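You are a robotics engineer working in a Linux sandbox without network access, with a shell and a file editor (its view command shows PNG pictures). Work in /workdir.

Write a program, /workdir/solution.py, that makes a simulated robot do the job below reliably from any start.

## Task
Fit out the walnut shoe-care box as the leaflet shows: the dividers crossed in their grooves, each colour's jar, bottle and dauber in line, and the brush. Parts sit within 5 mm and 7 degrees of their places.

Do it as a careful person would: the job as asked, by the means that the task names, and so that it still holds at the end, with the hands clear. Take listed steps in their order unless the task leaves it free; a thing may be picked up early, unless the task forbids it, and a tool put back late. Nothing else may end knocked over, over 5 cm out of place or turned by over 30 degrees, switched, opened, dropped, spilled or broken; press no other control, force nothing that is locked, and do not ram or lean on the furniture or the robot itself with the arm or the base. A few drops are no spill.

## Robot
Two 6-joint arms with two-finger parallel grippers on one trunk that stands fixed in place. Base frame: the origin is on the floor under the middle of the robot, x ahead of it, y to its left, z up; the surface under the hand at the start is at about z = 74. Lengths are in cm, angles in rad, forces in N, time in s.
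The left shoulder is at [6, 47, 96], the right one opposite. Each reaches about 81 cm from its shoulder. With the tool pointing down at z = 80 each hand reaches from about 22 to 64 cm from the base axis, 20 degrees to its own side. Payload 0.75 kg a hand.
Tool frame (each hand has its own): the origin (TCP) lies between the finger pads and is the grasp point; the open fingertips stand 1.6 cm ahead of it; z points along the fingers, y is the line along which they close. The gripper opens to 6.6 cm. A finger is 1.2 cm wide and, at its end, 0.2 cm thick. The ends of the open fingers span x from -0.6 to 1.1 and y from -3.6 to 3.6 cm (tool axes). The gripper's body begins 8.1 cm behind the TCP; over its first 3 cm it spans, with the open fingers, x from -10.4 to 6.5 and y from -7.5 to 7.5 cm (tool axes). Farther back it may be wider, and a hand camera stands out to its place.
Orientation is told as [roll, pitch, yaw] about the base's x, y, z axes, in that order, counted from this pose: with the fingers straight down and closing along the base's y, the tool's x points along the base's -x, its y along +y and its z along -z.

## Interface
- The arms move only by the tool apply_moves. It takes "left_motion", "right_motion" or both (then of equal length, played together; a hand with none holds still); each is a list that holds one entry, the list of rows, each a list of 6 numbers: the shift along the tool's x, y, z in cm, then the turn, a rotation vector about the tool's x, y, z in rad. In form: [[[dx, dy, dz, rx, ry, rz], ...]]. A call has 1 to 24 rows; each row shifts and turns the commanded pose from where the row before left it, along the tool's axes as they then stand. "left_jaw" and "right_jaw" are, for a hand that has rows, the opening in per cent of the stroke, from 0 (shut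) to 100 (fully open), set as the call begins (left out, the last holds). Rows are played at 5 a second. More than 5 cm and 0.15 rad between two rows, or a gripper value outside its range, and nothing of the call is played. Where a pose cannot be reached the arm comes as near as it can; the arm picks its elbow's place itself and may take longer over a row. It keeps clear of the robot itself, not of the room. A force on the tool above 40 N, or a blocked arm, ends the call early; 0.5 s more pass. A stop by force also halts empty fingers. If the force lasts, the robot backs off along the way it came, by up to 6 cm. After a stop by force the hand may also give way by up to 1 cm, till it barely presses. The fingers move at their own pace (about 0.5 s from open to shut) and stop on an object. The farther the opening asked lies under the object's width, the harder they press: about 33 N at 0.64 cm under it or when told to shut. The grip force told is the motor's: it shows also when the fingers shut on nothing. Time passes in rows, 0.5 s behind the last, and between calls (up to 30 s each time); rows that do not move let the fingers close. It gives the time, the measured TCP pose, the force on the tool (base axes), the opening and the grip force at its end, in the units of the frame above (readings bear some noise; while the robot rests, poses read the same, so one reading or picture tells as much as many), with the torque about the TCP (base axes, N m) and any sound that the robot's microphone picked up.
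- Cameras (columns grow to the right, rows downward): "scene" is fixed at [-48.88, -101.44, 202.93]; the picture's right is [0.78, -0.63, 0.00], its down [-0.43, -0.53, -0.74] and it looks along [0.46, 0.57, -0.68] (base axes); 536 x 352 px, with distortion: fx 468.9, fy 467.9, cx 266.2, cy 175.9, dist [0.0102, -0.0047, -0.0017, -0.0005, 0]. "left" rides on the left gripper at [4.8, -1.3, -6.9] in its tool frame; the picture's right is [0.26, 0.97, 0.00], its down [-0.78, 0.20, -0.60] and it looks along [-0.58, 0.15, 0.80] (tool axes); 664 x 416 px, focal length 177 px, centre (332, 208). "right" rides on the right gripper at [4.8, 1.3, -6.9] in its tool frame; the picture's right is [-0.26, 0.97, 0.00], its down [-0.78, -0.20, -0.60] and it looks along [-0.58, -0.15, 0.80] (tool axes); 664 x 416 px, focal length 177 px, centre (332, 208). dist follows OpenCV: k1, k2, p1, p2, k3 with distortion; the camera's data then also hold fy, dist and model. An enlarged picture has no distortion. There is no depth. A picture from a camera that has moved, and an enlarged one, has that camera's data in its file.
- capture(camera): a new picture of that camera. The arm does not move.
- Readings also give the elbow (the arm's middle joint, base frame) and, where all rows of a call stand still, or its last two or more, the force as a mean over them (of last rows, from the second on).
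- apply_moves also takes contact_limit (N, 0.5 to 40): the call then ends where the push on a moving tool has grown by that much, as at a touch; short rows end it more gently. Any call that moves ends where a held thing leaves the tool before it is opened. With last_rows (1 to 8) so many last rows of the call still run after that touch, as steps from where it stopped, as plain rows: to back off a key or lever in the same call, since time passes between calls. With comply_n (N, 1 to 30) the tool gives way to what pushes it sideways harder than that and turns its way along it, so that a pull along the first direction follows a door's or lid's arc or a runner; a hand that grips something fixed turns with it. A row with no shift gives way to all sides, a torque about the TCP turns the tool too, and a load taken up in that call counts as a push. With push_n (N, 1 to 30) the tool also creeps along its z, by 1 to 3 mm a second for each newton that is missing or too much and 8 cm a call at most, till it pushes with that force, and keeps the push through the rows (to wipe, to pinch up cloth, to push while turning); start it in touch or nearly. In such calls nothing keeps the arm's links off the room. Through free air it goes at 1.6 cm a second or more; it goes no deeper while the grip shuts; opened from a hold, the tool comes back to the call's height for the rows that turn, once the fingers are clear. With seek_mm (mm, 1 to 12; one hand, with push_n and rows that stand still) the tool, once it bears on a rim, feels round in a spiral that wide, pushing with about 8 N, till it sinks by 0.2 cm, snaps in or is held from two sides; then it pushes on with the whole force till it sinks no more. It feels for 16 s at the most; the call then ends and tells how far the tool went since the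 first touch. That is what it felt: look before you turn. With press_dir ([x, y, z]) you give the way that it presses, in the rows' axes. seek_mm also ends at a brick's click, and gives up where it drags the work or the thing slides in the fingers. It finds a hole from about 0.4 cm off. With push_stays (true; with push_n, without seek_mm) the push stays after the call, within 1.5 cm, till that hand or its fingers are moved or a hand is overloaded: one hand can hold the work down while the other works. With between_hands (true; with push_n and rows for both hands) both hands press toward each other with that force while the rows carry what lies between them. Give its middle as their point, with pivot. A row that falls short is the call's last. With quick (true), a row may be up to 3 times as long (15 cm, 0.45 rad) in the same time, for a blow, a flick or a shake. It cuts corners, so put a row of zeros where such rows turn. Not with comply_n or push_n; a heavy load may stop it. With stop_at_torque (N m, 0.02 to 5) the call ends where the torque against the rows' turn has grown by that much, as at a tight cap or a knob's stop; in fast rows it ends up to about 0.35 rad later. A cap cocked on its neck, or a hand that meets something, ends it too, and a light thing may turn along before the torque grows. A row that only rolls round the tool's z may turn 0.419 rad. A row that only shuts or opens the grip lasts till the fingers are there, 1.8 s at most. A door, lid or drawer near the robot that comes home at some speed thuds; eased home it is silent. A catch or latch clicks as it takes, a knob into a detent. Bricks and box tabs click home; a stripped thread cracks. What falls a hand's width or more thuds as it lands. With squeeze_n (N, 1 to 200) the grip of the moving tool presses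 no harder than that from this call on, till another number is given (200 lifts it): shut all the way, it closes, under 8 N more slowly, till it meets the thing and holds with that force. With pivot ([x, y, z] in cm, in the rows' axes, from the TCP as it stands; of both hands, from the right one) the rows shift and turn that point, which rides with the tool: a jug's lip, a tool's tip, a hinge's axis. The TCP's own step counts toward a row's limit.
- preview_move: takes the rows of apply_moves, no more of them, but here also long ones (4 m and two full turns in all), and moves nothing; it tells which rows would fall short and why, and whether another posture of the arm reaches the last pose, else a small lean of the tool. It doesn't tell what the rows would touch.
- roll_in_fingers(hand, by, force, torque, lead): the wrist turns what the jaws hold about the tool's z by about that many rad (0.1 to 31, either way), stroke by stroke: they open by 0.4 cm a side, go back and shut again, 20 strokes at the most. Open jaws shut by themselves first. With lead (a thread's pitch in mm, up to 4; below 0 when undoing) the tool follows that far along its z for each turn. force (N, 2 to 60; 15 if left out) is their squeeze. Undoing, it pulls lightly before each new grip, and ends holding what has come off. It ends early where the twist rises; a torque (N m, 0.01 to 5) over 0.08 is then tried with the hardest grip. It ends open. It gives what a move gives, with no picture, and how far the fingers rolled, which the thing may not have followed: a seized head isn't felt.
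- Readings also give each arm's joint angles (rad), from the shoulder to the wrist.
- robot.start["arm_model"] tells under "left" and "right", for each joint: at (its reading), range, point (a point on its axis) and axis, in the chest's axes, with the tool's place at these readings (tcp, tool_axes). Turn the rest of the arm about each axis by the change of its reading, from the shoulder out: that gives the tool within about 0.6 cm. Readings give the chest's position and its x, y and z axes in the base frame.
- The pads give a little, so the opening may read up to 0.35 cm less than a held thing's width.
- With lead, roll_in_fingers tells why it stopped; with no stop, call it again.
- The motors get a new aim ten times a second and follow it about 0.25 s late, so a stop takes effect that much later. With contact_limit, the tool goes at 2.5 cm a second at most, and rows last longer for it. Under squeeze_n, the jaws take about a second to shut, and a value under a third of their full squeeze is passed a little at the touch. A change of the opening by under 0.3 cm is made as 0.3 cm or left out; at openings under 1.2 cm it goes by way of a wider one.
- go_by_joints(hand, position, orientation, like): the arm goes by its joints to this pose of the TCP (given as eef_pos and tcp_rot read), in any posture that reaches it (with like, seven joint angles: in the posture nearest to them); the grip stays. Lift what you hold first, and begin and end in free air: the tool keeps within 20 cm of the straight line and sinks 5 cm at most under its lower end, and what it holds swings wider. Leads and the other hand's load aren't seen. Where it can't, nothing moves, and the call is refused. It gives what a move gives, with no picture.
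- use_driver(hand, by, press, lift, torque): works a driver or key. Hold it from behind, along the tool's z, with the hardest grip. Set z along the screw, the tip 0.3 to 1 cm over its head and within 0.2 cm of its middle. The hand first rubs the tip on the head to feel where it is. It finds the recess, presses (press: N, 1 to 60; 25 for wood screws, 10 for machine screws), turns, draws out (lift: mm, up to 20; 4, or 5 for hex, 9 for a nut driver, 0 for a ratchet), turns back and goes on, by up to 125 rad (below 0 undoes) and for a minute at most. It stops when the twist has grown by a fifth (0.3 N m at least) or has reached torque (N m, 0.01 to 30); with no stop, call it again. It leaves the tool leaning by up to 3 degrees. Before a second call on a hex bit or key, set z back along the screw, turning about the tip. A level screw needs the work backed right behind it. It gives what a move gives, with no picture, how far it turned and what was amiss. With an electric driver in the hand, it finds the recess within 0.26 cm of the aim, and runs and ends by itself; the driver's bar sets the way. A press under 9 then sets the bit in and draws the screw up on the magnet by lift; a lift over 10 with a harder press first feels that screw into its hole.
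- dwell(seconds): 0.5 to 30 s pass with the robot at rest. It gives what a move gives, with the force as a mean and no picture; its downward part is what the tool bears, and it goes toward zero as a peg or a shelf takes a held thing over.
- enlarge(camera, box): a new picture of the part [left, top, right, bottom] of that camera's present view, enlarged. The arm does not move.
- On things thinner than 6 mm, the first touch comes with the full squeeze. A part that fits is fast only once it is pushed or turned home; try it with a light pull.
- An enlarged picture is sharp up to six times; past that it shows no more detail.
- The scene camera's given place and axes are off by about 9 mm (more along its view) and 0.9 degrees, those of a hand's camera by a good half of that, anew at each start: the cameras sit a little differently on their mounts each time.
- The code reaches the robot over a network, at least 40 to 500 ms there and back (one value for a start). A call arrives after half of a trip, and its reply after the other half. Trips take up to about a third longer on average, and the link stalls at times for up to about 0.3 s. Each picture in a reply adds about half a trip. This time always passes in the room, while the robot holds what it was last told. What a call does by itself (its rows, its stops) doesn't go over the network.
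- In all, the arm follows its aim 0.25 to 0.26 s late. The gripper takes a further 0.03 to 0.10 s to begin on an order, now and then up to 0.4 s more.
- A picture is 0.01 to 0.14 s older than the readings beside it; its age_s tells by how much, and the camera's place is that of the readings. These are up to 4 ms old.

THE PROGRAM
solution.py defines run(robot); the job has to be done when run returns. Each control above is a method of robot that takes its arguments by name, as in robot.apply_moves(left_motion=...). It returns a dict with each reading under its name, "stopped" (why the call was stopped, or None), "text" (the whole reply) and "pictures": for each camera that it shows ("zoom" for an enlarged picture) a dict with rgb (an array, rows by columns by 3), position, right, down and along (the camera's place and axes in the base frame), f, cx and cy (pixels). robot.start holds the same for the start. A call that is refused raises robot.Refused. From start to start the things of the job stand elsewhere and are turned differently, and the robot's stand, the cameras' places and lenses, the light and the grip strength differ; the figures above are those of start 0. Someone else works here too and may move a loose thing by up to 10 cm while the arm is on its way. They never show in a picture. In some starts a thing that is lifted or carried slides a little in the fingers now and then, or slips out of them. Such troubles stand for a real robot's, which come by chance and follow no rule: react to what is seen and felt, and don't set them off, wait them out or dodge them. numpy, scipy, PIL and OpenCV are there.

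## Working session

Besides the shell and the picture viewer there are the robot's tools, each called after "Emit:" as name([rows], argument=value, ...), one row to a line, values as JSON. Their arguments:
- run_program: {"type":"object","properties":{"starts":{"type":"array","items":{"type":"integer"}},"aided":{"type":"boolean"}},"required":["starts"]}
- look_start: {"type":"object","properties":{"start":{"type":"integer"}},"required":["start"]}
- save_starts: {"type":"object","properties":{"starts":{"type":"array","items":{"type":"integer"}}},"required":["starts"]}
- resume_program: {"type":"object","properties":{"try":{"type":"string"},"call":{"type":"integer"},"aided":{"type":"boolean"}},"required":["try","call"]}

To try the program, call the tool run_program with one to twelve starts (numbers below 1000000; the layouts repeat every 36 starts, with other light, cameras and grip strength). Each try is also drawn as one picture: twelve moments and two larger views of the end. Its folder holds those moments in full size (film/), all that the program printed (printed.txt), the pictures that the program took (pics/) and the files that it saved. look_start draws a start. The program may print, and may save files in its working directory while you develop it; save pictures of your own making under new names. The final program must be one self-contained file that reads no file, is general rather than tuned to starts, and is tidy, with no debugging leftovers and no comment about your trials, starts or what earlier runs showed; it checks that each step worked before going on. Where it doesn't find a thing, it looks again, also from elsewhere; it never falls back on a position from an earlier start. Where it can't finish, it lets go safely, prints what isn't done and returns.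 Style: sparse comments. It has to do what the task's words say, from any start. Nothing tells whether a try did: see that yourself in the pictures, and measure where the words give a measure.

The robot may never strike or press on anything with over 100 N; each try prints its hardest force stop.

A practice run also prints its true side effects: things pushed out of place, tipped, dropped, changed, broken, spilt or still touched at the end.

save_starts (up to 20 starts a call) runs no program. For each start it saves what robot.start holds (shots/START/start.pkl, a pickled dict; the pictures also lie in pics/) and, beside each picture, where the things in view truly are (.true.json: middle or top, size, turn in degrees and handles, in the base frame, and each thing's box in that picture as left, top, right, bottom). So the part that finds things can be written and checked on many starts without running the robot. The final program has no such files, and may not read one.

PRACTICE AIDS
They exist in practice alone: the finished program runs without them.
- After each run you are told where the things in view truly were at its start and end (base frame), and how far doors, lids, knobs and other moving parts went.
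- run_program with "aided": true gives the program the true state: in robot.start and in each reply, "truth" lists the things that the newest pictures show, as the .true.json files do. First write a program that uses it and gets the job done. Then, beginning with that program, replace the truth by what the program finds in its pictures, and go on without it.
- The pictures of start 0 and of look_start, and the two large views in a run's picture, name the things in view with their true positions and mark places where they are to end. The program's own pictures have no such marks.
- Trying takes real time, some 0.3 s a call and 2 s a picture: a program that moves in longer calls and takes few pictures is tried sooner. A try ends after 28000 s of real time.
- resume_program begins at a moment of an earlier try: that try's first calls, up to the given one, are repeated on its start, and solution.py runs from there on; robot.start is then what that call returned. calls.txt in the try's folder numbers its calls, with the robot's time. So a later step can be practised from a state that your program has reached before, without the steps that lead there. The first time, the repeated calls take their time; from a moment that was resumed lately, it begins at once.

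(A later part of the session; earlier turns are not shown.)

Emit:
run_program(starts=[3000,3001,3002,3003,3004,3005,3006,3007,3008,3009,3010,3011])

```text
start 3000: the program ran to its end; ended at 972 s after 490 calls; force stops 0; side effects: none; picture: runs/045_start3000/film.png
truly, at the start (base frame, cm): walnut shoe-care box middle [42.9, -3.7, 76.2], turned -86.0 degrees; long divider middle [27.1, -4.4, 76.5], turned -105.0 degrees; short divider middle [35.8, -26.6, 76.5], turned -35.0 degrees; short divider middle [33.4, -30.0, 76.5], turned -35.0 degrees; short divider middle [30.9, -33.5, 76.5], turned -35.0 degrees; black polish jar middle [44.0, 22.6, 76.6], turned -99.0 degrees; black tint bottle middle [34.0, 29.9, 78.2], turned 93.0 degrees; black dauber middle [59.0, -31.4, 79.8], turned -81.0 degrees; brown polish jar middle [26.1, 13.6, 76.6], turned 104.0 degrees; brown tint bottle middle [58.9, 30.1, 78.2], turned 69.0 degrees; brown dauber middle [50.7, -32.8, 79.8], turned -81.0 degrees; red polish jar middle [57.6, 11.8, 76.6], turned 143.0 degrees; red tint bottle middle [25.7, 29.0, 78.2], turned -122.0 degrees; red dauber middle [46.5, -33.4, 79.8], turned -81.0 degrees; blue polish jar middle [33.8, 19.4, 76.6], turned -76.0 degrees; blue tint bottle middle [51.3, 25.6, 78.2], turned -78.0 degrees
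truly, at the end (base frame, cm): walnut shoe-care box middle [42.9, -3.7, 76.2], turned -86.0 degrees; long divider middle [41.6, -1.1, 76.7], turned -86.0 degrees; short divider middle [42.0, -6.9, 76.7], turned 4.0 degrees; short divider middle [41.7, -1.0, 76.7], turned 4.0 degrees; short divider middle [41.3, 4.8, 76.7], turned 4.0 degrees; black polish jar middle [38.1, 7.3, 77.6], turned -124.0 degrees; black tint bottle middle [43.8, 7.9, 79.2], turned 112.0 degrees; black dauber middle [48.4, 8.1, 80.2], turned -106.0 degrees; brown polish jar middle [38.6, 1.5, 77.6], turned 63.0 degrees; brown tint bottle middle [44.5, 2.0, 79.2], turned 28.0 degrees; brown dauber middle [48.7, 2.4, 80.2], turned 43.0 degrees; red polish jar middle [39.1, -4.2, 77.6], turned 117.0 degrees; red tint bottle middle [44.7, -3.9, 79.2], turned -28.0 degrees; red dauber middle [49.1, -3.4, 80.2], turned -1.0 degrees; blue polish jar middle [39.5, -10.0, 77.6], turned 33.0 degrees; blue tint bottle middle [45.4, -9.6, 79.2], turned -13.0 degrees
The box is fitted out.

start 3001: the program ran to its end; ended at 2294 s after 1166 calls; force stops 0; side effects: none; picture: runs/045_start3001/film.png
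truly, at the start (base frame, cm): walnut shoe-care box middle [46.2, 9.8, 76.2], turned -91.0 degrees; long divider middle [31.0, 10.3, 76.5], turned -86.0 degrees; short divider middle [36.8, -16.6, 76.5], turned -10.0 degrees; short divider middle [36.1, -20.7, 76.5], turned -10.0 degrees; short divider middle [35.3, -24.9, 76.5], turned -10.0 degrees; black polish jar middle [64.8, 17.7, 76.6], turned -153.0 degrees; black tint bottle middle [40.9, 39.5, 78.2], turned 76.0 degrees; black dauber middle [59.2, -25.1, 79.8], turned -94.0 degrees; brown polish jar middle [30.5, 27.5, 76.6], turned -85.0 degrees; brown tint bottle middle [61.5, 47.1, 78.2], turned 114.0 degrees; brown dauber middle [50.8, -24.4, 79.8], turned -94.0 degrees; red polish jar middle [61.7, 9.6, 76.6], turned -57.0 degrees; red tint bottle middle [30.8, 35.5, 78.2], turned 53.0 degrees; red dauber middle [46.6, -24.1, 79.8], turned -94.0 degrees; blue polish jar middle [63.6, 25.5, 76.6], turned 66.0 degrees; blue tint bottle middle [49.5, 33.5, 78.2], turned -115.0 degrees
truly, at the end (base frame, cm): walnut shoe-care box middle [46.2, 9.9, 76.2], turned -91.0 degrees; long divider middle [45.2, 12.7, 76.7], turned 89.0 degrees; short divider middle [45.2, 12.7, 76.7], turned 179.0 degrees; short divider middle [45.3, 18.4, 76.7], turned 179.0 degrees; short divider middle [45.0, 6.9, 76.7], turned 179.0 degrees; black polish jar middle [42.7, 21.4, 77.6], turned -77.0 degrees; black tint bottle middle [48.3, 21.3, 79.2], turned 60.0 degrees; black dauber middle [52.7, 21.1, 80.2], turned -96.0 degrees; brown polish jar middle [42.5, 15.4, 77.6], turned -86.0 degrees; brown tint bottle middle [48.3, 15.4, 79.2], turned 82.0 degrees; brown dauber middle [52.5, 15.5, 80.2], turned -6.0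 degrees; red polish jar middle [42.4, 9.8, 77.6], turned 18.0 degrees; red tint bottle middle [48.1, 9.5, 79.2], turned -23.0 degrees; red dauber middle [52.5, 9.7, 80.2], turned 40.0 degrees; blue polish jar middle [42.3, 4.1, 77.6], turned 28.0 degrees; blue tint bottle middle [47.9, 3.8, 79.2], turned -176.0 degrees
The box is fitted out.

start 3002: the program ran to its end; ended at 960 s after 469 calls; force stops 0; side effects: none; picture: runs/045_start3002/film.png
truly, at the start (base frame, cm): walnut shoe-care box middle [42.2, -8.4, 76.2], turned 91.0 degrees; long divider middle [28.7, -5.6, 76.5], turned -88.0 degrees; short divider middle [28.6, -29.7, 76.5], turned 5.0 degrees; short divider middle [29.0, -33.9, 76.5], turned 5.0 degrees; short divider middle [29.3, -38.1, 76.5], turned 5.0 degrees; black polish jar middle [47.3, 11.7, 76.6], turned -103.0 degrees; black tint bottle middle [45.8, 20.2, 78.2], turned -97.0 degrees; black dauber middle [59.5, -40.1, 79.8], turned -98.0 degrees; brown polish jar middle [27.0, 10.8, 76.6], turned -174.0 degrees; brown tint bottle middle [53.4, 20.5, 78.2], turned -31.0 degrees; brown dauber middle [51.2, -39.0, 79.8], turned -98.0 degrees; red polish jar middle [56.1, -17.5, 76.6], turned 23.0 degrees; red tint bottle middle [27.0, 22.7, 78.2], turned 155.0 degrees; red dauber middle [47.0, -38.4, 79.8], turned -98.0 degrees; blue polish jar middle [34.9, 15.1, 76.6], turned -52.0 degrees; blue tint bottle middle [54.7, 5.1, 78.2], turned 70.0 degrees
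truly, at the end (base frame, cm): walnut shoe-care box middle [42.1, -8.4, 76.2], turned 91.0 degrees; long divider middle [43.3, -11.2, 76.7], turned -89.0 degrees; short divider middle [43.4, -17.0, 76.7], turned 1.0 degrees; short divider middle [43.3, -11.2, 76.7], turned 1.0 degrees; short divider middle [43.1, -5.4, 76.7], turned -179.0 degrees; black polish jar middle [46.6, -19.9, 77.6], turned 123.0 degrees; black tint bottle middle [40.6, -20.0, 79.2], turned -142.0 degrees; black dauber middle [36.2, -20.0, 80.2], turned -67.0 degrees; brown polish jar middle [46.3, -13.9, 77.6], turned 158.0 degrees; brown tint bottle middle [40.6, -14.1, 79.2], turned 15.0 degrees; brown dauber middle [36.0, -14.2, 80.2], turned -52.0 degrees; red polish jar middle [46.3, -8.2, 77.6], turned 39.0 degrees; red tint bottle middle [40.5, -8.4, 79.2], turned 21.0 degrees; red dauber middle [35.9, -8.4, 80.2], turned -67.0 degrees; blue polish jar middle [46.0, -2.5, 77.6], turned 9.0 degrees; blue tint bottle middle [40.4, -2.7, 79.2], turned 41.0 degrees
The box is fitted out.

start 3003: the program ran to its end; ended at 1295 s after 635 calls; force stops 0; side effects: none; picture: runs/045_start3003/film.png
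truly, at the start (base frame, cm): walnut shoe-care box middle [53.9, 7.0, 76.2], turned -89.0 degrees; long divider middle [37.4, 9.1, 76.5], turned -70.0 degrees; short divider middle [39.3, -12.8, 76.5], turned -6.0 degrees; short divider middle [38.9, -17.0, 76.5], turned -6.0 degrees; short divider middle [38.4, -21.2, 76.5], turned -6.0 degrees; black polish jar middle [55.3, 38.2, 76.6], turned 174.0 degrees; black tint bottle middle [69.9, 13.9, 78.2], turned -153.0 degrees; black dauber middle [69.3, -23.6, 79.8], turned -85.0 degrees; brown polish jar middle [46.8, 37.4, 76.6], turned -24.0 degrees; brown tint bottle middle [37.8, 46.6, 78.2], turned -4.0 degrees; brown dauber middle [61.0, -24.4, 79.8], turned -85.0 degrees; red polish jar middle [72.9, 39.4, 76.6], turned -104.0 degrees; red tint bottle middle [34.5, 35.1, 78.2], turned 119.0 degrees; red dauber middle [56.8, -24.8, 79.8], turned -85.0 degrees; blue polish jar middle [45.1, 27.9, 76.6], turned 74.0 degrees; blue tint bottle middle [63.6, 29.0, 78.2], turned 147.0 degrees
truly, at the end (base frame, cm): walnut shoe-care box middle [53.8, 6.9, 76.2], turned -89.0 degrees; long divider middle [52.7, 9.7, 76.7], turned -89.0 degrees; short divider middle [52.6, 9.7, 76.7], turned -180.0 degrees; short divider middle [52.6, 15.5, 76.7], turned -180.0 degrees; short divider middle [52.8, 3.9, 76.7], turned -179.0 degrees; black polish jar middle [49.7, 18.4, 77.6], turned 159.0 degrees; black tint bottle middle [55.7, 18.4, 79.2], turned -93.0 degrees; black dauber middle [59.9, 18.4, 80.2], turned 37.0 degrees; brown polish jar middle [49.7, 12.5, 77.6], turned -54.0 degrees; brown tint bottle middle [55.7, 12.7, 79.2], turned 41.0 degrees; brown dauber middle [60.0, 12.7, 80.2], turned -99.0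 degrees; red polish jar middle [49.9, 6.5, 77.6], turned -178.0 degrees; red tint bottle middle [55.6, 6.9, 79.2], turned -166.0 degrees; red dauber middle [60.0, 6.8, 80.2], turned 20.0 degrees; blue polish jar middle [50.0, 0.9, 77.6], turned -1.0 degrees; blue tint bottle middle [55.7, 0.9, 79.2], turned 87.0 degrees
The box is fitted out.

start 3004: the program ran to its end; ended at 937 s after 513 calls; force stops 0; side effects: none; picture: runs/045_start3004/film.png
truly, at the start (base frame, cm): walnut shoe-care box middle [51.7, -3.1, 76.2], turned -90.0 degrees; long divider middle [36.2, -6.4, 76.5], turned -88.0 degrees; short divider middle [34.9, -25.1, 76.5], turned 3.0 degrees; short divider middle [35.1, -29.3, 76.5], turned 3.0 degrees; short divider middle [35.3, -33.5, 76.5], turned 3.0 degrees; black polish jar middle [65.4, 32.5, 76.6], turned -130.0 degrees; black tint bottle middle [48.3, 25.4, 78.2], turned -53.0 degrees; black dauber middle [58.0, -31.8, 79.8], turned -75.0 degrees; brown polish jar middle [30.2, 17.3, 76.6], turned -69.0 degrees; brown tint bottle middle [58.1, 26.3, 78.2], turned 92.0 degrees; brown dauber middle [49.9, -34.1, 79.8], turned -75.0 degrees; red polish jar middle [59.5, 18.2, 76.6], turned 140.0 degrees; red tint bottle middle [37.6, 13.5, 78.2], turned -169.0 degrees; red dauber middle [45.8, -35.2, 79.8], turned -75.0 degrees; blue polish jar middle [45.1, 17.1, 76.6], turned 78.0 degrees; blue tint bottle middle [31.7, 28.6, 78.2], turned 118.0 degrees
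truly, at the end (base frame, cm): walnut shoe-care box middle [51.6, -3.2, 76.2], turned -89.0 degrees; long divider middle [50.5, -0.5, 76.7], turned -89.0 degrees; short divider middle [50.5, -6.3, 76.7], turned -179.0 degrees; short divider middle [50.4, -0.6, 76.7], turned -179.0 degrees; short divider middle [50.4, 5.3, 76.7], turned -179.0 degrees; black tint bottle middle [53.3, 8.2, 79.2], turned -98.0 degrees; black dauber middle [57.7, 8.4, 80.2], turned 16.0 degrees; brown polish jar middle [47.8, 2.1, 77.6], turned -128.0 degrees; brown tint bottle middle [53.4, 2.3, 79.2], turned 50.0 degrees; brown dauber middle [57.8, 2.5, 80.2], turned 31.0 degrees; red polish jar middle [47.7, -3.5, 77.6], turned 77.0 degrees; red tint bottle middle [53.4, -3.3, 79.2], turned 162.0 degrees; red dauber middle [57.8, -3.3, 80.2], turned 61.0 degrees; blue polish jar middle [47.8, -9.2, 77.6], turned -11.0 degrees; blue tint bottle middle [53.6, -9.4, 79.2], turned -35.0 degrees; blue dauber middle [57.9, -9.1, 80.2], turned -29.0 degrees
The box is fitted out.

start 3005: the program ran to its end; ended at 1016 s after 479 calls; force stops 0; side effects: none; picture: runs/045_start3005/film.png
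truly, at the start (base frame, cm): walnut shoe-care box middle [47.4, -7.4, 76.2], turned -90.0 degrees; long divider middle [32.6, -5.7, 76.5], turned -75.0 degrees; short divider middle [35.3, -27.2, 76.5], turned -3.0 degrees; short divider middle [35.1, -31.4, 76.5], turned -3.0 degrees; short divider middle [34.8, -35.6, 76.5], turned -3.0 degrees; black polish jar middle [57.5, 12.9, 76.6], turned -166.0 degrees; black tint bottle middle [42.0, 24.7, 78.2], turned -26.0 degrees; black dauber middle [67.2, -37.9, 79.8], turned -90.0 degrees; brown polish jar middle [30.4, 28.7, 76.6], turned 65.0 degrees; brown tint bottle middle [62.8, 23.1, 78.2], turned -129.0 degrees; brown dauber middle [58.8, -37.9, 79.8], turned -90.0 degrees; red polish jar middle [61.8, -4.1, 76.6], turned -145.0 degrees; red tint bottle middle [27.2, 11.4, 78.2], turned -2.0 degrees; red dauber middle [54.6, -37.9, 79.8], turned -90.0 degrees; blue polish jar middle [40.9, 13.9, 76.6], turned 50.0 degrees; blue tint bottle middle [49.8, 21.8, 78.2], turned 142.0 degrees
truly, at the end (base frame, cm): walnut shoe-care box middle [47.3, -7.5, 76.2], turned -90.0 degrees; long divider middle [46.2, -4.8, 76.7], turned -90.0 degrees; short divider middle [46.2, -10.6, 76.7], turned 0.0 degrees; short divider middle [46.2, -4.7, 76.7], turned -180.0 degrees; short divider middle [46.2, 1.1, 76.7], turned -180.0 degrees; black polish jar middle [43.4, 3.8, 77.6], turned 179.0 degrees; black tint bottle middle [49.1, 4.0, 79.2], turned -86.0 degrees; black dauber middle [53.3, 4.1, 80.2], turned -74.0 degrees; brown polish jar middle [43.3, -1.8, 77.6], turned -40.0 degrees; brown tint bottle middle [49.2, -1.9, 79.2], turned -173.0 degrees; brown dauber middle [53.4, -1.7, 80.2], turned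 -135.0 degrees; red polish jar middle [43.5, -7.5, 77.6], turned -71.0 degrees; red tint bottle middle [49.0, -7.4, 79.2], turned -17.0 degrees; red dauber middle [53.5, -7.6, 80.2], turned -89.0 degrees; blue polish jar middle [43.6, -13.7, 77.6], turned -69.0 degrees; blue tint bottle middle [49.2, -13.4, 79.2], turned 22.0 degrees
The box is fitted out.

start 3006: the program ran to its end; ended at 939 s after 509 calls; force stops 0; side effects: none; picture: runs/045_start3006/film.png
truly, at the start (base frame, cm): walnut shoe-care box middle [49.0, -5.0, 76.2], turned -90.0 degrees; long divider middle [35.4, 0.1, 76.5], turned -97.0 degrees; short divider middle [32.9, -27.0, 76.5], turned 24.0 degrees; short divider middle [34.6, -30.8, 76.5], turned 24.0 degrees; short divider middle [36.2, -34.7, 76.5], turned 24.0 degrees; black polish jar middle [33.7, 18.3, 76.6], turned -35.0 degrees; black tint bottle middle [64.2, 33.3, 78.2], turned 79.0 degrees; black dauber middle [67.6, -34.0, 79.8], turned -82.0 degrees; brown polish jar middle [46.4, 30.5, 76.6], turned 20.0 degrees; brown tint bottle middle [57.2, 29.7, 78.2], turned -77.0 degrees; brown dauber middle [59.2, -35.2, 79.8], turned -82.0 degrees; red polish jar middle [52.6, 16.6, 76.6], turned -150.0 degrees; red tint bottle middle [36.5, 27.4, 78.2], turned 143.0 degrees; red dauber middle [55.1, -35.8, 79.8], turned -82.0 degrees; blue polish jar middle [74.8, 23.6, 76.6], turned -109.0 degrees; blue tint bottle middle [65.5, -2.1, 78.2], turned 10.0 degrees
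truly, at the end (base frame, cm): walnut shoe-care box middle [49.1, -4.7, 76.2], turned -90.0 degrees; long divider middle [48.1, -2.0, 76.7], turned -90.0 degrees; short divider middle [48.0, -7.8, 76.7], turned 0.0 degrees; short divider middle [48.1, -2.0, 76.7], turned 180.0 degrees; short divider middle [48.1, 3.8, 76.7], turned 180.0 degrees; black polish jar middle [45.1, 6.7, 77.6], turned -5.0 degrees; black tint bottle middle [51.0, 6.8, 79.2], turned 49.0 degrees; black dauber middle [55.4, 6.7, 80.2], turned -8.0 degrees; brown polish jar middle [45.4, 0.6, 77.6], turned -55.0 degrees; brown tint bottle middle [51.1, 0.9, 79.2], turned -77.0 degrees; brown dauber middle [55.4, 0.9, 80.2], turned -112.0 degrees; red polish jar middle [45.3, -4.9, 77.6], turned -119.0 degrees; red tint bottle middle [51.1, -4.9, 79.2], turned -111.0 degrees; red dauber middle [55.3, -5.0, 80.2], turned -97.0 degrees; blue polish jar middle [45.2, -10.7, 77.6], turned -140.0 degrees; blue tint bottle middle [51.1, -10.7, 79.2], turned 84.0 degrees
The box is fitted out.

start 3007: the program ran to its end; ended at 1075 s after 547 calls; force stops 0; side effects: none; picture: runs/045_start3007/film.png
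truly, at the start (base frame, cm): walnut shoe-care box middle [48.5, 4.7, 76.2], turned -90.0 degrees; long divider middle [31.6, 4.6, 76.5], turned -98.0 degrees; short divider middle [35.1, -14.7, 76.5], turned 5.0 degrees; short divider middle [35.5, -18.9, 76.5], turned 5.0 degrees; short divider middle [35.9, -23.1, 76.5], turned 5.0 degrees; black polish jar middle [51.8, 29.4, 76.6], turned -114.0 degrees; black tint bottle middle [60.6, 26.8, 78.2], turned 64.0 degrees; black dauber middle [58.4, -23.1, 79.8], turned -90.0 degrees; brown polish jar middle [29.0, 28.9, 76.6], turned 44.0 degrees; brown tint bottle middle [40.3, 37.4, 78.2], turned -107.0 degrees; brown dauber middle [50.0, -23.1, 79.8], turned -90.0 degrees; red polish jar middle [61.9, 46.1, 76.6], turned 116.0 degrees; red tint bottle middle [69.7, 36.7, 78.2], turned 111.0 degrees; red dauber middle [45.8, -23.1, 79.8], turned -90.0 degrees; blue polish jar middle [37.7, 28.2, 76.6], turned -45.0 degrees; blue tint bottle middle [60.9, 4.6, 78.2], turned -128.0 degrees
truly, at the end (base frame, cm): walnut shoe-care box middle [48.5, 4.6, 76.2], turned -90.0 degrees; long divider middle [47.3, 7.4, 76.7], turned -90.0 degrees; short divider middle [47.3, 1.6, 76.7], turned -180.0 degrees; short divider middle [47.3, 7.4, 76.7], turned -180.0 degrees; short divider middle [47.3, 13.2, 76.7], turned -179.0 degrees; black polish jar middle [44.5, 16.1, 77.6], turned -128.0 degrees; black tint bottle middle [50.3, 16.1, 79.2], turned 50.0 degrees; black dauber middle [54.7, 16.2, 80.2], turned -59.0 degrees; brown polish jar middle [44.6, 10.2, 77.6], turned 29.0 degrees; brown tint bottle middle [50.5, 10.2, 79.2], turned -128.0 degrees; brown dauber middle [54.7, 10.4, 80.2], turned -148.0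 degrees; red polish jar middle [44.7, 4.4, 77.6], turned 72.0 degrees; red tint bottle middle [50.5, 4.5, 79.2], turned 82.0 degrees; red dauber middle [54.8, 4.6, 80.2], turned -164.0 degrees; blue polish jar middle [44.6, -1.5, 77.6], turned 30.0 degrees; blue tint bottle middle [50.4, -1.6, 79.2], turned -157.0 degrees
The box is fitted out.

start 3008: the program ran to its end; ended at 829 s after 456 calls; force stops 0; side effects: none; picture: runs/045_start3008/film.png
truly, at the start (base frame, cm): walnut shoe-care box middle [41.9, -10.2, 76.2], turned -88.0 degrees; long divider middle [28.3, -14.6, 76.5], turned -99.0 degrees; short divider middle [27.8, -31.1, 76.5], turned 3.0 degrees; short divider middle [28.0, -35.3, 76.5], turned 3.0 degrees; short divider middle [28.3, -39.5, 76.5], turned 3.0 degrees; black polish jar middle [55.3, 1.6, 76.6], turned -28.0 degrees; black tint bottle middle [26.1, 34.5, 78.2], turned -133.0 degrees; black dauber middle [53.0, -39.0, 79.8], turned -99.0 degrees; brown polish jar middle [28.5, 9.9, 76.6], turned 164.0 degrees; brown tint bottle middle [55.4, -7.9, 78.2], turned -142.0 degrees; brown dauber middle [44.8, -37.7, 79.8], turned -99.0 degrees; red polish jar middle [55.5, 19.2, 76.6], turned -129.0 degrees; red tint bottle middle [34.8, 20.4, 78.2], turned -63.0 degrees; red dauber middle [40.6, -37.0, 79.8], turned -99.0 degrees; blue polish jar middle [40.0, 10.2, 76.6], turned -57.0 degrees; blue tint bottle middle [54.9, 27.5, 78.2], turned -100.0 degrees
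truly, at the end (base frame, cm): walnut shoe-care box middle [41.9, -10.2, 76.2], turned -88.0 degrees; long divider middle [40.7, -7.5, 76.7], turned -88.0 degrees; short divider middle [40.9, -13.2, 76.7], turned 2.0 degrees; short divider middle [40.6, -7.5, 76.7], turned 2.0 degrees; short divider middle [40.4, -1.7, 76.7], turned 3.0 degrees; black polish jar middle [37.5, 0.9, 77.6], turned -86.0 degrees; black tint bottle middle [43.4, 1.3, 79.2], turned -56.0 degrees; black dauber middle [47.6, 1.6, 80.2], turned -22.0 degrees; brown polish jar middle [37.9, -4.6, 77.6], turned 150.0 degrees; brown tint bottle middle [43.7, -4.4, 79.2], turned -140.0 degrees; brown dauber middle [47.9, -4.2, 80.2], turned -22.0 degrees; red polish jar middle [38.0, -10.6, 77.6], turned 158.0 degrees; red tint bottle middle [43.8, -10.4, 79.2], turned 44.0 degrees; red dauber middle [48.1, -10.1, 80.2], turned -81.0 degrees; blue polish jar middle [38.3, -16.2, 77.6], turned -175.0 degrees; blue tint bottle middle [44.0, -16.1, 79.2], turned -54.0 degrees
The box is fitted out.

start 3009: the program ran to its end; ended at 951 s after 486 calls; force stops 0; side effects: none; picture: runs/045_start3009/film.png
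truly, at the start (base frame, cm): walnut shoe-care box middle [42.4, -6.3, 76.2], turned -94.0 degrees; long divider middle [26.0, -15.2, 76.5], turned -94.0 degrees; short divider middle [30.3, -32.2, 76.5], turned -17.0 degrees; short divider middle [29.1, -36.3, 76.5], turned -17.0 degrees; short divider middle [27.9, -40.3, 76.5], turned -17.0 degrees; black polish jar middle [25.3, 20.1, 76.6], turned -114.0 degrees; black tint bottle middle [25.8, 7.9, 78.2], turned -4.0 degrees; black dauber middle [56.4, -39.2, 79.8], turned -89.0 degrees; brown polish jar middle [62.2, 20.2, 76.6], turned -144.0 degrees; brown tint bottle middle [55.9, 30.8, 78.2], turned -56.0 degrees; brown dauber middle [48.0, -39.4, 79.8], turned -89.0 degrees; red polish jar middle [56.9, -14.0, 76.6], turned 16.0 degrees; red tint bottle middle [34.2, 21.9, 78.2], turned -169.0 degrees; red dauber middle [43.8, -39.5, 79.8], turned -89.0 degrees; blue polish jar middle [43.1, 19.6, 76.6], turned 174.0 degrees; blue tint bottle middle [57.2, 1.1, 78.2], turned 39.0 degrees
truly, at the end (base frame, cm): walnut shoe-care box middle [42.4, -6.3, 76.2], turned -94.0 degrees; long divider middle [41.5, -3.5, 76.7], turned 86.0 degrees; short divider middle [41.1, -9.3, 76.7], turned -4.0 degrees; short divider middle [41.5, -3.6, 76.7], turned 176.0 degrees; short divider middle [41.9, 2.3, 76.7], turned 176.0 degrees; black polish jar middle [39.4, 5.3, 77.6], turned 152.0 degrees; black tint bottle middle [44.9, 5.0, 79.2], turned 31.0 degrees; brown polish jar middle [39.0, -0.6, 77.6], turned -147.0 degrees; brown tint bottle middle [44.6, -1.0, 79.2], turned -120.0 degrees; brown dauber middle [49.0, -1.1, 80.2], turned -137.0 degrees; red polish jar middle [38.4, -6.2, 77.6], turned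 45.0 degrees; red tint bottle middle [44.2, -6.8, 79.2], turned -53.0 degrees; red dauber middle [48.6, -6.9, 80.2], turned -93.0 degrees; blue polish jar middle [38.2, -12.2, 77.6], turned -100.0 degrees; blue tint bottle middle [44.1, -12.1, 79.2], turned 120.0 degrees; blue dauber middle [48.1, -12.6, 80.2], turned -62.0 degrees
The box is fitted out.

start 3010: the program ran to its end; ended at 1008 s after 541 calls; force stops 0; side effects: none; picture: runs/045_start3010/film.png
truly, at the start (base frame, cm): walnut shoe-care box middle [49.2, -14.3, 76.2], turned -91.0 degrees; long divider middle [32.5, -12.7, 76.5], turned -74.0 degrees; short divider middle [35.4, -35.0, 76.5], turned -6.0 degrees; short divider middle [35.0, -39.2, 76.5], turned -6.0 degrees; short divider middle [34.6, -43.4, 76.5], turned -6.0 degrees; black polish jar middle [61.8, 24.2, 76.6], turned 52.0 degrees; black tint bottle middle [63.5, 2.3, 78.2], turned -48.0 degrees; black dauber middle [64.5, -45.7, 79.8], turned -103.0 degrees; brown polish jar middle [33.2, 17.3, 76.6], turned 125.0 degrees; brown tint bottle middle [63.1, -17.4, 78.2], turned 44.0 degrees; brown dauber middle [56.3, -43.8, 79.8], turned -103.0 degrees; red polish jar middle [47.3, 16.6, 76.6], turned -22.0 degrees; red tint bottle middle [31.4, 29.1, 78.2], turned 67.0 degrees; red dauber middle [52.2, -42.9, 79.8], turned -103.0 degrees; blue polish jar middle [32.6, 9.0, 76.6], turned -151.0 degrees; blue tint bottle middle [47.2, 8.5, 78.2], turned -54.0 degrees
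truly, at the end (base frame, cm): walnut shoe-care box middle [48.9, -14.4, 76.2], turned -91.0 degrees; long divider middle [47.9, -11.7, 76.7], turned -90.0 degrees; short divider middle [47.8, -17.5, 76.7], turned 0.0 degrees; short divider middle [47.9, -11.6, 76.7], turned -1.0 degrees; short divider middle [47.9, -5.9, 76.7], turned -1.0 degrees; black polish jar middle [45.1, -3.0, 77.6], turned 36.0 degrees; black tint bottle middle [51.0, -3.1, 79.2], turned -19.0 degrees; black dauber middle [55.3, -3.0, 80.2], turned -30.0 degrees; brown polish jar middle [45.2, -8.8, 77.6], turned -120.0 degrees; brown tint bottle middle [50.9, -8.8, 79.2], turned 57.0 degrees; brown dauber middle [55.2, -8.8, 80.2], turned -31.0 degrees; red polish jar middle [45.0, -14.4, 77.6], turned 36.0 degrees; red tint bottle middle [50.7, -14.7, 79.2], turned 5.0 degrees; red dauber middle [55.1, -14.6, 80.2], turned -73.0 degrees; blue polish jar middle [44.9, -20.3, 77.6], turned -122.0 degrees; blue tint bottle middle [51.0, -20.6, 79.2], turned -175.0 degrees
The box is fitted out.

start 3011: the program ran to its end; ended at 1139 s after 562 calls; force stops 0; side effects: none; picture: runs/045_start3011/film.png
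truly, at the start (base frame, cm): walnut shoe-care box middle [52.1, 1.1, 76.2], turned -89.0 degrees; long divider middle [38.4, -1.0, 76.5], turned -85.0 degrees; short divider middle [43.3, -18.1, 76.5], turned -4.0 degrees; short divider middle [43.0, -22.3, 76.5], turned -4.0 degrees; short divider middle [42.7, -26.5, 76.5], turned -4.0 degrees; black polish jar middle [54.3, 22.3, 76.6], turned 153.0 degrees; black tint bottle middle [41.8, 30.5, 78.2], turned -90.0 degrees; black dauber middle [68.0, -27.4, 79.8], turned -82.0 degrees; brown polish jar middle [36.3, 20.7, 76.6], turned 57.0 degrees; brown tint bottle middle [65.4, 34.1, 78.2], turned 47.0 degrees; brown dauber middle [59.7, -28.5, 79.8], turned -82.0 degrees; red polish jar middle [66.4, 23.8, 76.6], turned -67.0 degrees; red tint bottle middle [51.2, 35.5, 78.2], turned -99.0 degrees; red dauber middle [55.5, -29.1, 79.8], turned -82.0 degrees; blue polish jar middle [44.6, 23.1, 76.6], turned -63.0 degrees; blue tint bottle middle [64.0, 14.8, 78.2], turned -176.0 degrees
truly, at the end (base frame, cm): walnut shoe-care box middle [52.1, 1.2, 76.2], turned -89.0 degrees; long divider middle [51.0, 3.9, 76.7], turned -89.0 degrees; short divider middle [51.0, 3.9, 76.7], turned 1.0 degrees; short divider middle [51.1, -1.9, 76.7], turned -179.0 degrees; short divider middle [50.9, 9.8, 76.7], turned 1.0 degrees; black polish jar middle [48.0, 12.4, 77.6], turned 139.0 degrees; black tint bottle middle [53.8, 12.7, 79.2], turned -134.0 degrees; black dauber middle [58.2, 12.7, 80.2], turned -8.0 degrees; brown polish jar middle [48.2, 6.5, 77.6], turned -2.0 degrees; brown tint bottle middle [53.9, 6.9, 79.2], turned 17.0 degrees; brown dauber middle [58.2, 6.9, 80.2], turned -141.0 degrees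; red polish jar middle [48.2, 1.0, 77.6], turned -79.0 degrees; red tint bottle middle [54.1, 0.9, 79.2], turned 126.0 degrees; red dauber middle [58.4, 1.2, 80.2], turned -157.0 degrees; blue polish jar middle [48.5, -5.0, 77.6], turned 178.0 degrees; blue tint bottle middle [54.1, -4.5, 79.2], turned 140.0 degrees
The box is fitted out.
```

```bash
cd /workdir && ls runs/045_start3001 runs/045_start3001/film && ls runs/045_start3001/pics | tail -5 && cat runs/045_start3001/printed.txt && head -5 runs/045_start3001/calls.txt | cut -c1-250 && cat dev/judge.py
```

```text
runs/045_start3001:
calls.txt
film
film.png
pics
printed.txt
solution.py

runs/045_start3001/film:
00_0s.png
01_47s.png
02_113s.png
03_217s.png
04_343s.png
05_545s.png
06_797s.png
07_981s.png
08_1216s.png
09_1576s.png
10_1943s.png
11_2294s.png
983_left.png
991_left.json
991_left.png
995_left.json
995_left.png
The box is fitted out.
1 4.0 s apply_moves
2 6.0 s apply_moves
3 6.0 s capture
4 8.7 s apply_moves
5 8.7 s capture
"""Summary of runs: mishaps from the log, and (aided) the truth at the end."""
import sys,glob,re,pickle,numpy as np
SEATS={'long divider':[(-1.1,2.75,2.7)],'short divider':[(-1.1,y,2.7) for y in (8.55,2.75,-3.05)],'buffing brush':[(0,-11.85,3.5)]}
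for c,y in zip(('black','brown','red','blue'),(11.45,5.65,-0.15,-5.95)):
    SEATS[c+' polish jar']=[(-4,y,3.65)]; SEATS[c+' tint bottle']=[(1.8,y,5.2)]; SEATS[c+' dauber']=[(6.2,y,6.2)]
def key(d): return [int(x) for x in re.findall(r'\d+',d)]
for d in sorted(sum([glob.glob('/workdir/runs/'+a) for a in sys.argv[1:]],[]),key=key):
    L=open(d+'/log.txt').read().splitlines()
    print('==',d.split('/')[-1],'|',([""]+[l for l in L if l.strip()])[-1][:100])
    for i,l in enumerate(L):
        if re.search('MISHAP|STOP|MISSING|UNSEATED|Error',l) or (l.startswith('   find') and i>60 and not re.search(r' 1 \d',l)): print('   ',i+1,l.strip()[:130])
    if not glob.glob(d+"/rec.pkl"): continue
    R=pickle.load(open(d+'/rec.pkl','rb')); last={}
    for n,k,r in R['calls']:
        for t in r.get('truth',[]): last[t['name']]=t
    if last:
        b=last['walnut shoe-care box']; a=np.radians(b['yaw']+90); out=[]
        for n,S in SEATS.items():
            if n in last:
                v=np.array(last[n]['centre'])-[*b['centre'][:2],74]; v=np.array([v[0]*np.cos(a)+v[1]*np.sin(a),-v[0]*np.sin(a)+v[1]*np.cos(a),v[2]])
                e=min(np.linalg.norm(v-s) for s in S); out.append((round(e,2),n,last[n]['tilt']))
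        print('    worst',[(float(e),n,t) for e,n,t in sorted(out)[-2:]],'max tilt',max(t for e,n,t in out),len(out))
```

View /workdir/runs/045_start3001/film.png

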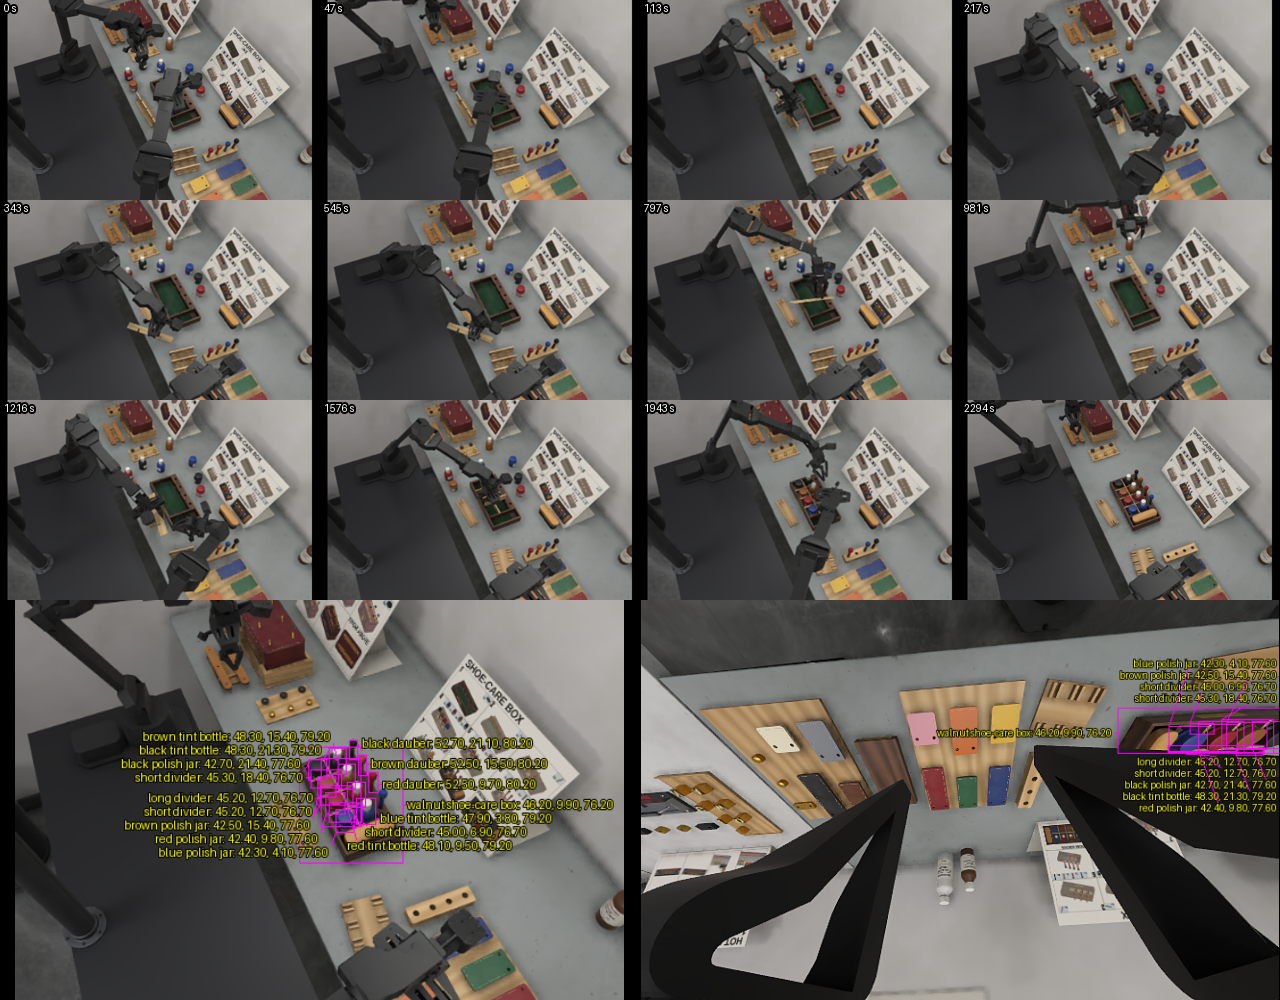

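```bash
cd /workdir && cat dev/pics.py; ls runs/045_start3001/pics/*.png | xargs -n1 basename | sort -n | head -150 | tr '\n' ' '; echo; awk '{print $1,$2,$4}' runs/045_start3001/calls.txt | grep capture | sed -n 18,150p | awk '{printf "%s:%s ", $1,$2}'
```

```text
import pickle,sys,cv2,numpy as np,glob
d=glob.glob('/workdir/runs/'+sys.argv[1]+'*')[0]; R=pickle.load(open(d+'/rec.pkl','rb'))
P=[r for n,k,r in R['calls'] if n in('capture','enlarge')]
ims=[]; opts=[a for a in sys.argv[2:] if '=' in a]; o=dict(a.split('=') for a in opts); sc=float(o.get('s',1.5)); cols=int(o.get('c',2))
for k in [int(a) for a in sys.argv[2:] if '=' not in a]:
    r=P[k-1]; im=cv2.imdecode(list(r['pictures'].values())[0]['rgb'],1)[...,::-1]
    im=np.clip(255*(im/255.)**.75,0,255).astype(np.uint8)
    im=cv2.resize(im,None,fx=sc,fy=sc,interpolation=cv2.INTER_CUBIC)
    if o.get('e','1')=='1':
      for i,u in enumerate(R.get('fits',{}).get(k,[])[-4:]):
        for x,y in ((u+.5)*sc).astype(int):
            if 0<x<im.shape[1] and 0<y<im.shape[0]: im[y-1:y+1,x]=[(0,255,255),(255,0,255),(255,255,0),(0,255,0)][i%4]
    im=im[:int(float(o.get('h',300))*sc),int(float(o.get('x0',60))*sc):int(float(o.get('x1',604))*sc)].copy()
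    cv2.putText(im,str(k),(5,20),0,.7,(255,255,255),2); ims.append(im)
    if 't' in o: print(k,[(t['name'][:14],t['centre'],t['yaw'],t['tilt']) for t in r.get('truth',[]) if o['t'] in t['name']])
ims+=[ims[0]*0]*(-len(ims)%cols)
cv2.imwrite('/workdir/view/a.png',np.vstack([np.hstack(ims[i:i+cols]) for i in range(0,len(ims),cols)]))
000_left.png 000_right.png 000_scene.png 004_left.png 006_left.png 009_left.png 011_left.png 014_left.png 016_left.png 020_right.png 023_right.png 025_right.png 028_right.png 030_right.png 033_right.png 036_right.png 038_right.png 042_right.png 046_right.png 050_left.png 053_left.png 057_left.png 061_left.png 064_left.png 071_left.png 081_left.png 083_left.png 087_left.png 090_left.png 104_left.png 111_left.png 113_left.png 117_right.png 128_left.png 132_right.png 143_left.png 146_right.png 158_left.png 161_right.png 172_left.png 176_right.png 187_left.png 190_right.png 206_left.png 208_left.png 211_left.png 214_left.png 220_left.png 223_left.png 227_right.png 237_left.png 241_right.png 252_left.png 255_right.png 266_left.png 269_right.png 280_left.png 283_right.png 294_left.png 297_right.png 312_left.png 314_left.png 317_left.png 320_left.png 327_left.png 330_left.png 333_right.png 344_left.png 347_right.png 358_left.png 361_right.png 371_left.png 374_right.png 385_left.png 388_right.png 399_left.png 402_right.png 417_left.png 419_left.png 422_left.png 424_left.png 431_left.png 435_left.png 438_right.png 448_left.png 451_right.png 462_left.png 465_right.png 475_left.png 479_right.png 489_left.png 492_right.png 503_left.png 506_right.png 521_left.png 523_left.png 527_left.png 529_left.png 540_left.png 542_left.png 545_left.png 548_left.png 550_left.png 552_left.png 555_left.png 557_left.png 564_left.png 567_left.png 570_right.png 581_left.png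 584_right.png 594_left.png 597_right.png 608_left.png 611_right.png 621_left.png 624_right.png 634_left.png 638_right.png 652_left.png 654_left.png 657_left.png 661_right.png 670_right.png 673_right.png 676_left.png 678_left.png 684_left.png 686_left.png 696_left.png 698_left.png 700_left.png 705_right.png 713_right.png 717_right.png 726_right.png 729_left.png 739_left.png 743_left.png 752_left.png 755_right.png 761_right.png 765_right.png 773_right.png 776_left.png 785_left.png 790_left.png 798_left.png 801_right.png 807_right.png 
41:78.5 44:86.1 47:93.7 49:107.3 55:115.5 63:128.2 65:132.6 68:140.3 70:151.5 82:171.7 88:180.1 90:184.7 93:190.3 103:210.6 106:216.7 116:237.3 119:242.9 129:263.2 132:269.4 142:289.9 145:295.5 155:315.7 158:321.7 172:347.4 174:351.6 177:359.5 179:371.1 185:379.1 188:385.8 191:391.6 201:412.2 204:418.6 214:439.8 217:445.3 227:465.5 230:471.7 240:492.5 243:498.1 253:518.5 256:524.9 270:550.9 272:555.1 275:562.7 277:574.4 284:583.4 287:590.0 290:595.8 300:616.4 303:622.8 313:643.8 316:649.4 326:669.7 329:675.9 339:696.9 342:702.5 352:722.9 355:729.3 369:755.2 371:759.7 374:767.4 376:780.7 383:789.7 386:796.6 389:802.4 399:823.1 402:829.5 412:850.6 415:856.4 425:877.4 428:883.6 438:904.9 441:910.5 451:931.3 454:937.7 469:968.2 471:972.9 474:980.6 476:993.2 487:1012.0 489:1016.5 492:1024.2 494:1036.3 496:1040.9 498:1045.2 501:1052.4 503:1057.4 510:1067.0 513:1074.5 516:1080.5 526:1101.2 529:1107.4 539:1128.6 542:1134.4 552:1155.2 555:1161.6 565:1182.8 568:1188.6 578:1209.4 581:1215.8 595:1241.5 597:1245.8 600:1253.4 604:1274.1 612:1284.2 615:1290.3 618:1296.3 620:1298.2 626:1309.0 628:1312.4 638:1334.0 640:1337.1 642:1341.7 646:1354.9 654:1365.1 658:1373.9 667:1384.8 670:1394.1 680:1406.1 684:1414.1 692:1434.2 695:1442.5 701:1450.6 705:1458.8 713:1468.9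 716:1477.8 725:1488.9 729:1496.8 737:1516.4 740:1523.9 746:1532.0 750:1540.2 758:1550.1 761:1558.2 
```

```bash
cd /workdir && cat dev/hook.py dev/main_exp.py; cat dev/drop.py
```

```text
# ---- development hook
import pickle, sys, time, traceback
_log = open('log.txt', 'w')
def print(*a):
    _log.write(' '.join(str(x) for x in a) + '\n'); _log.flush()
class Recorder:
    def __init__(self, robot):
        self.robot, self.start, self.Refused, self.calls = robot, robot.start, robot.Refused, []
        self.truth = {}
        self.keep(robot.start)
    def keep(self, r):
        for i, t in enumerate(r.get('truth', [])): self.truth[t['name']] = t
    def __getattr__(self, name):
        def call(**k):
            r = getattr(self.robot, name)(**k)
            slim = {a: b for a, b in r.items() if a != 'pictures'}
            slim['pictures'] = {c: dict(p, rgb=cv2.imencode('.jpg', p['rgb'], [cv2.IMWRITE_JPEG_QUALITY, 96, cv2.IMWRITE_JPEG_SAMPLING_FACTOR, cv2.IMWRITE_JPEG_SAMPLING_FACTOR_444])[1]) for c, p in r.get('pictures', {}).items()}
            self.calls.append((name, k, slim)); self.keep(r)
            if r.get('stopped'): print('   STOP', len(self.calls), r['stopped'])
            if name in ('capture', 'enlarge'):
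                _pictures[0] += 1; print('   [call %d picture %d]' % (len(self.calls), _pictures[0]))
            return r
        return call
    def save(self, **more):
        pickle.dump(dict(start=self.start, calls=self.calls, fits=_fits, **more), open('rec.pkl', 'wb'))
_plain_fit, _fits = fit, {}
def fit(sights, freedom, blockers=(), coarse=True):
    found = _plain_fit(sights, freedom, blockers, coarse)
    for view, shape, T in sights:
        if hasattr(view, 'number') and view.number > 20:
            U = found.motion @ T
            E = shape.edges(carry(inv(U), view.eye), U[2, :3])
            _fits.setdefault(view.number, []).append(view.project(carry(U, E[:, :3])).astype(np.float32))
    return found
_plain_init, _pictures = Shot.__init__, [0]
def _numbered(self, *a, **k):
    _plain_init(self, *a, **k); self.number = _pictures[0]
Shot.__init__ = _numbered
def run(robot):
    np.set_printoptions(suppress=True, linewidth=200)
    robot = Recorder(robot)
    try:
        Job(robot).run()
    except Exception:
        print(traceback.format_exc())
    robot.save()


# ---- practice only: lets go of a part so that it lands lying
import os, re
_number = int(re.findall(r'start(\d+)', os.getcwd())[-1]) if re.findall(r'start(\d+)', os.getcwd()) else -1
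_todo = list(SCENES.get(_number, []))
print('cwd', os.getcwd(), _todo)
_plain_pick = Job.pick
def _pick(self, leg):
    _plain_pick(self, leg)
    name = leg.part.kind.name
    for word in _todo:
        if word in name:
            _todo.remove(word)
            arm, kind, bench = leg.arm, leg.part.kind, self.bench
            here = arm.load; best = None
            for _ in range(400):
                a, r = RNG.uniform(0, 6.28), RNG.uniform(0, 9) if kind not in DAUBERS else RNG.uniform(1.2, 3)
                axis = here[:3, 0] * RNG.choice([-1, 1]) if not kind.round else np.array([np.cos(a * 7), np.sin(a * 7), 0])
                T = about(carry(here, kind.middle), axis * (0.25 if kind in DAUBERS else 1.0 if kind in JARS + [BRUSH] else 0.6), (r * np.cos(a), r * np.sin(a), 0)) @ arm.tool
                cost = arm.strain(T) + 0.1 * r - 2 * min(bench.room(shifted(T, -3 * UP)[None], arm.balls)[0][0], 2) + 9 * (not bench.ground.bears((T @ inv(arm.held[1]))[None], kind.balls)[0] and kind not in DAUBERS)
                if best is None or cost < best[0]: best = cost, T
            arm.glide(best[1], 1.0, False)
            print('DROP', name, carry(arm.load, kind.middle).round(1))
            arm.grip(OPEN)
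    if arm_dropped(leg): raise Stopped('dropped')
def arm_dropped(leg): return leg.arm.jaw == OPEN
Job.pick = _pick
```

```bash
cd /workdir && cat > dev/mont.py <<'EOF'
import sys,cv2,numpy as np,glob
d=glob.glob('/workdir/runs/'+sys.argv[1]+'*')[0]
o=dict(a.split('=') for a in sys.argv[2:] if '=' in a); sc=float(o.get('s',1)); cols=int(o.get('c',3)); ims=[]
for k in [a for a in sys.argv[2:] if '=' not in a]:
    f=glob.glob(d+'/pics/%03d_*.png'%int(k))[0]; im=cv2.imread(f)[:int(o.get('h',330)),int(o.get('x0',40)):int(o.get('x1',624))]
    im=np.clip(255*(im/255.)**.8,0,255).astype(np.uint8)
    im=cv2.resize(im,None,fx=sc,fy=sc,interpolation=cv2.INTER_CUBIC); cv2.putText(im,f.split('/')[-1][:-4],(5,20),0,.7,(0,255,255),2); ims.append(im)
ims+=[ims[0]*0]*(-len(ims)%cols)
cv2.imwrite('/workdir/view/a.png',np.vstack([np.hstack(ims[i:i+cols]) for i in range(0,len(ims),cols)]))
EOF
python3 dev/mont.py 045_start3001 64 71 81 83 87 90 104 111 113 117 128 132
```

```text
(no output)
```

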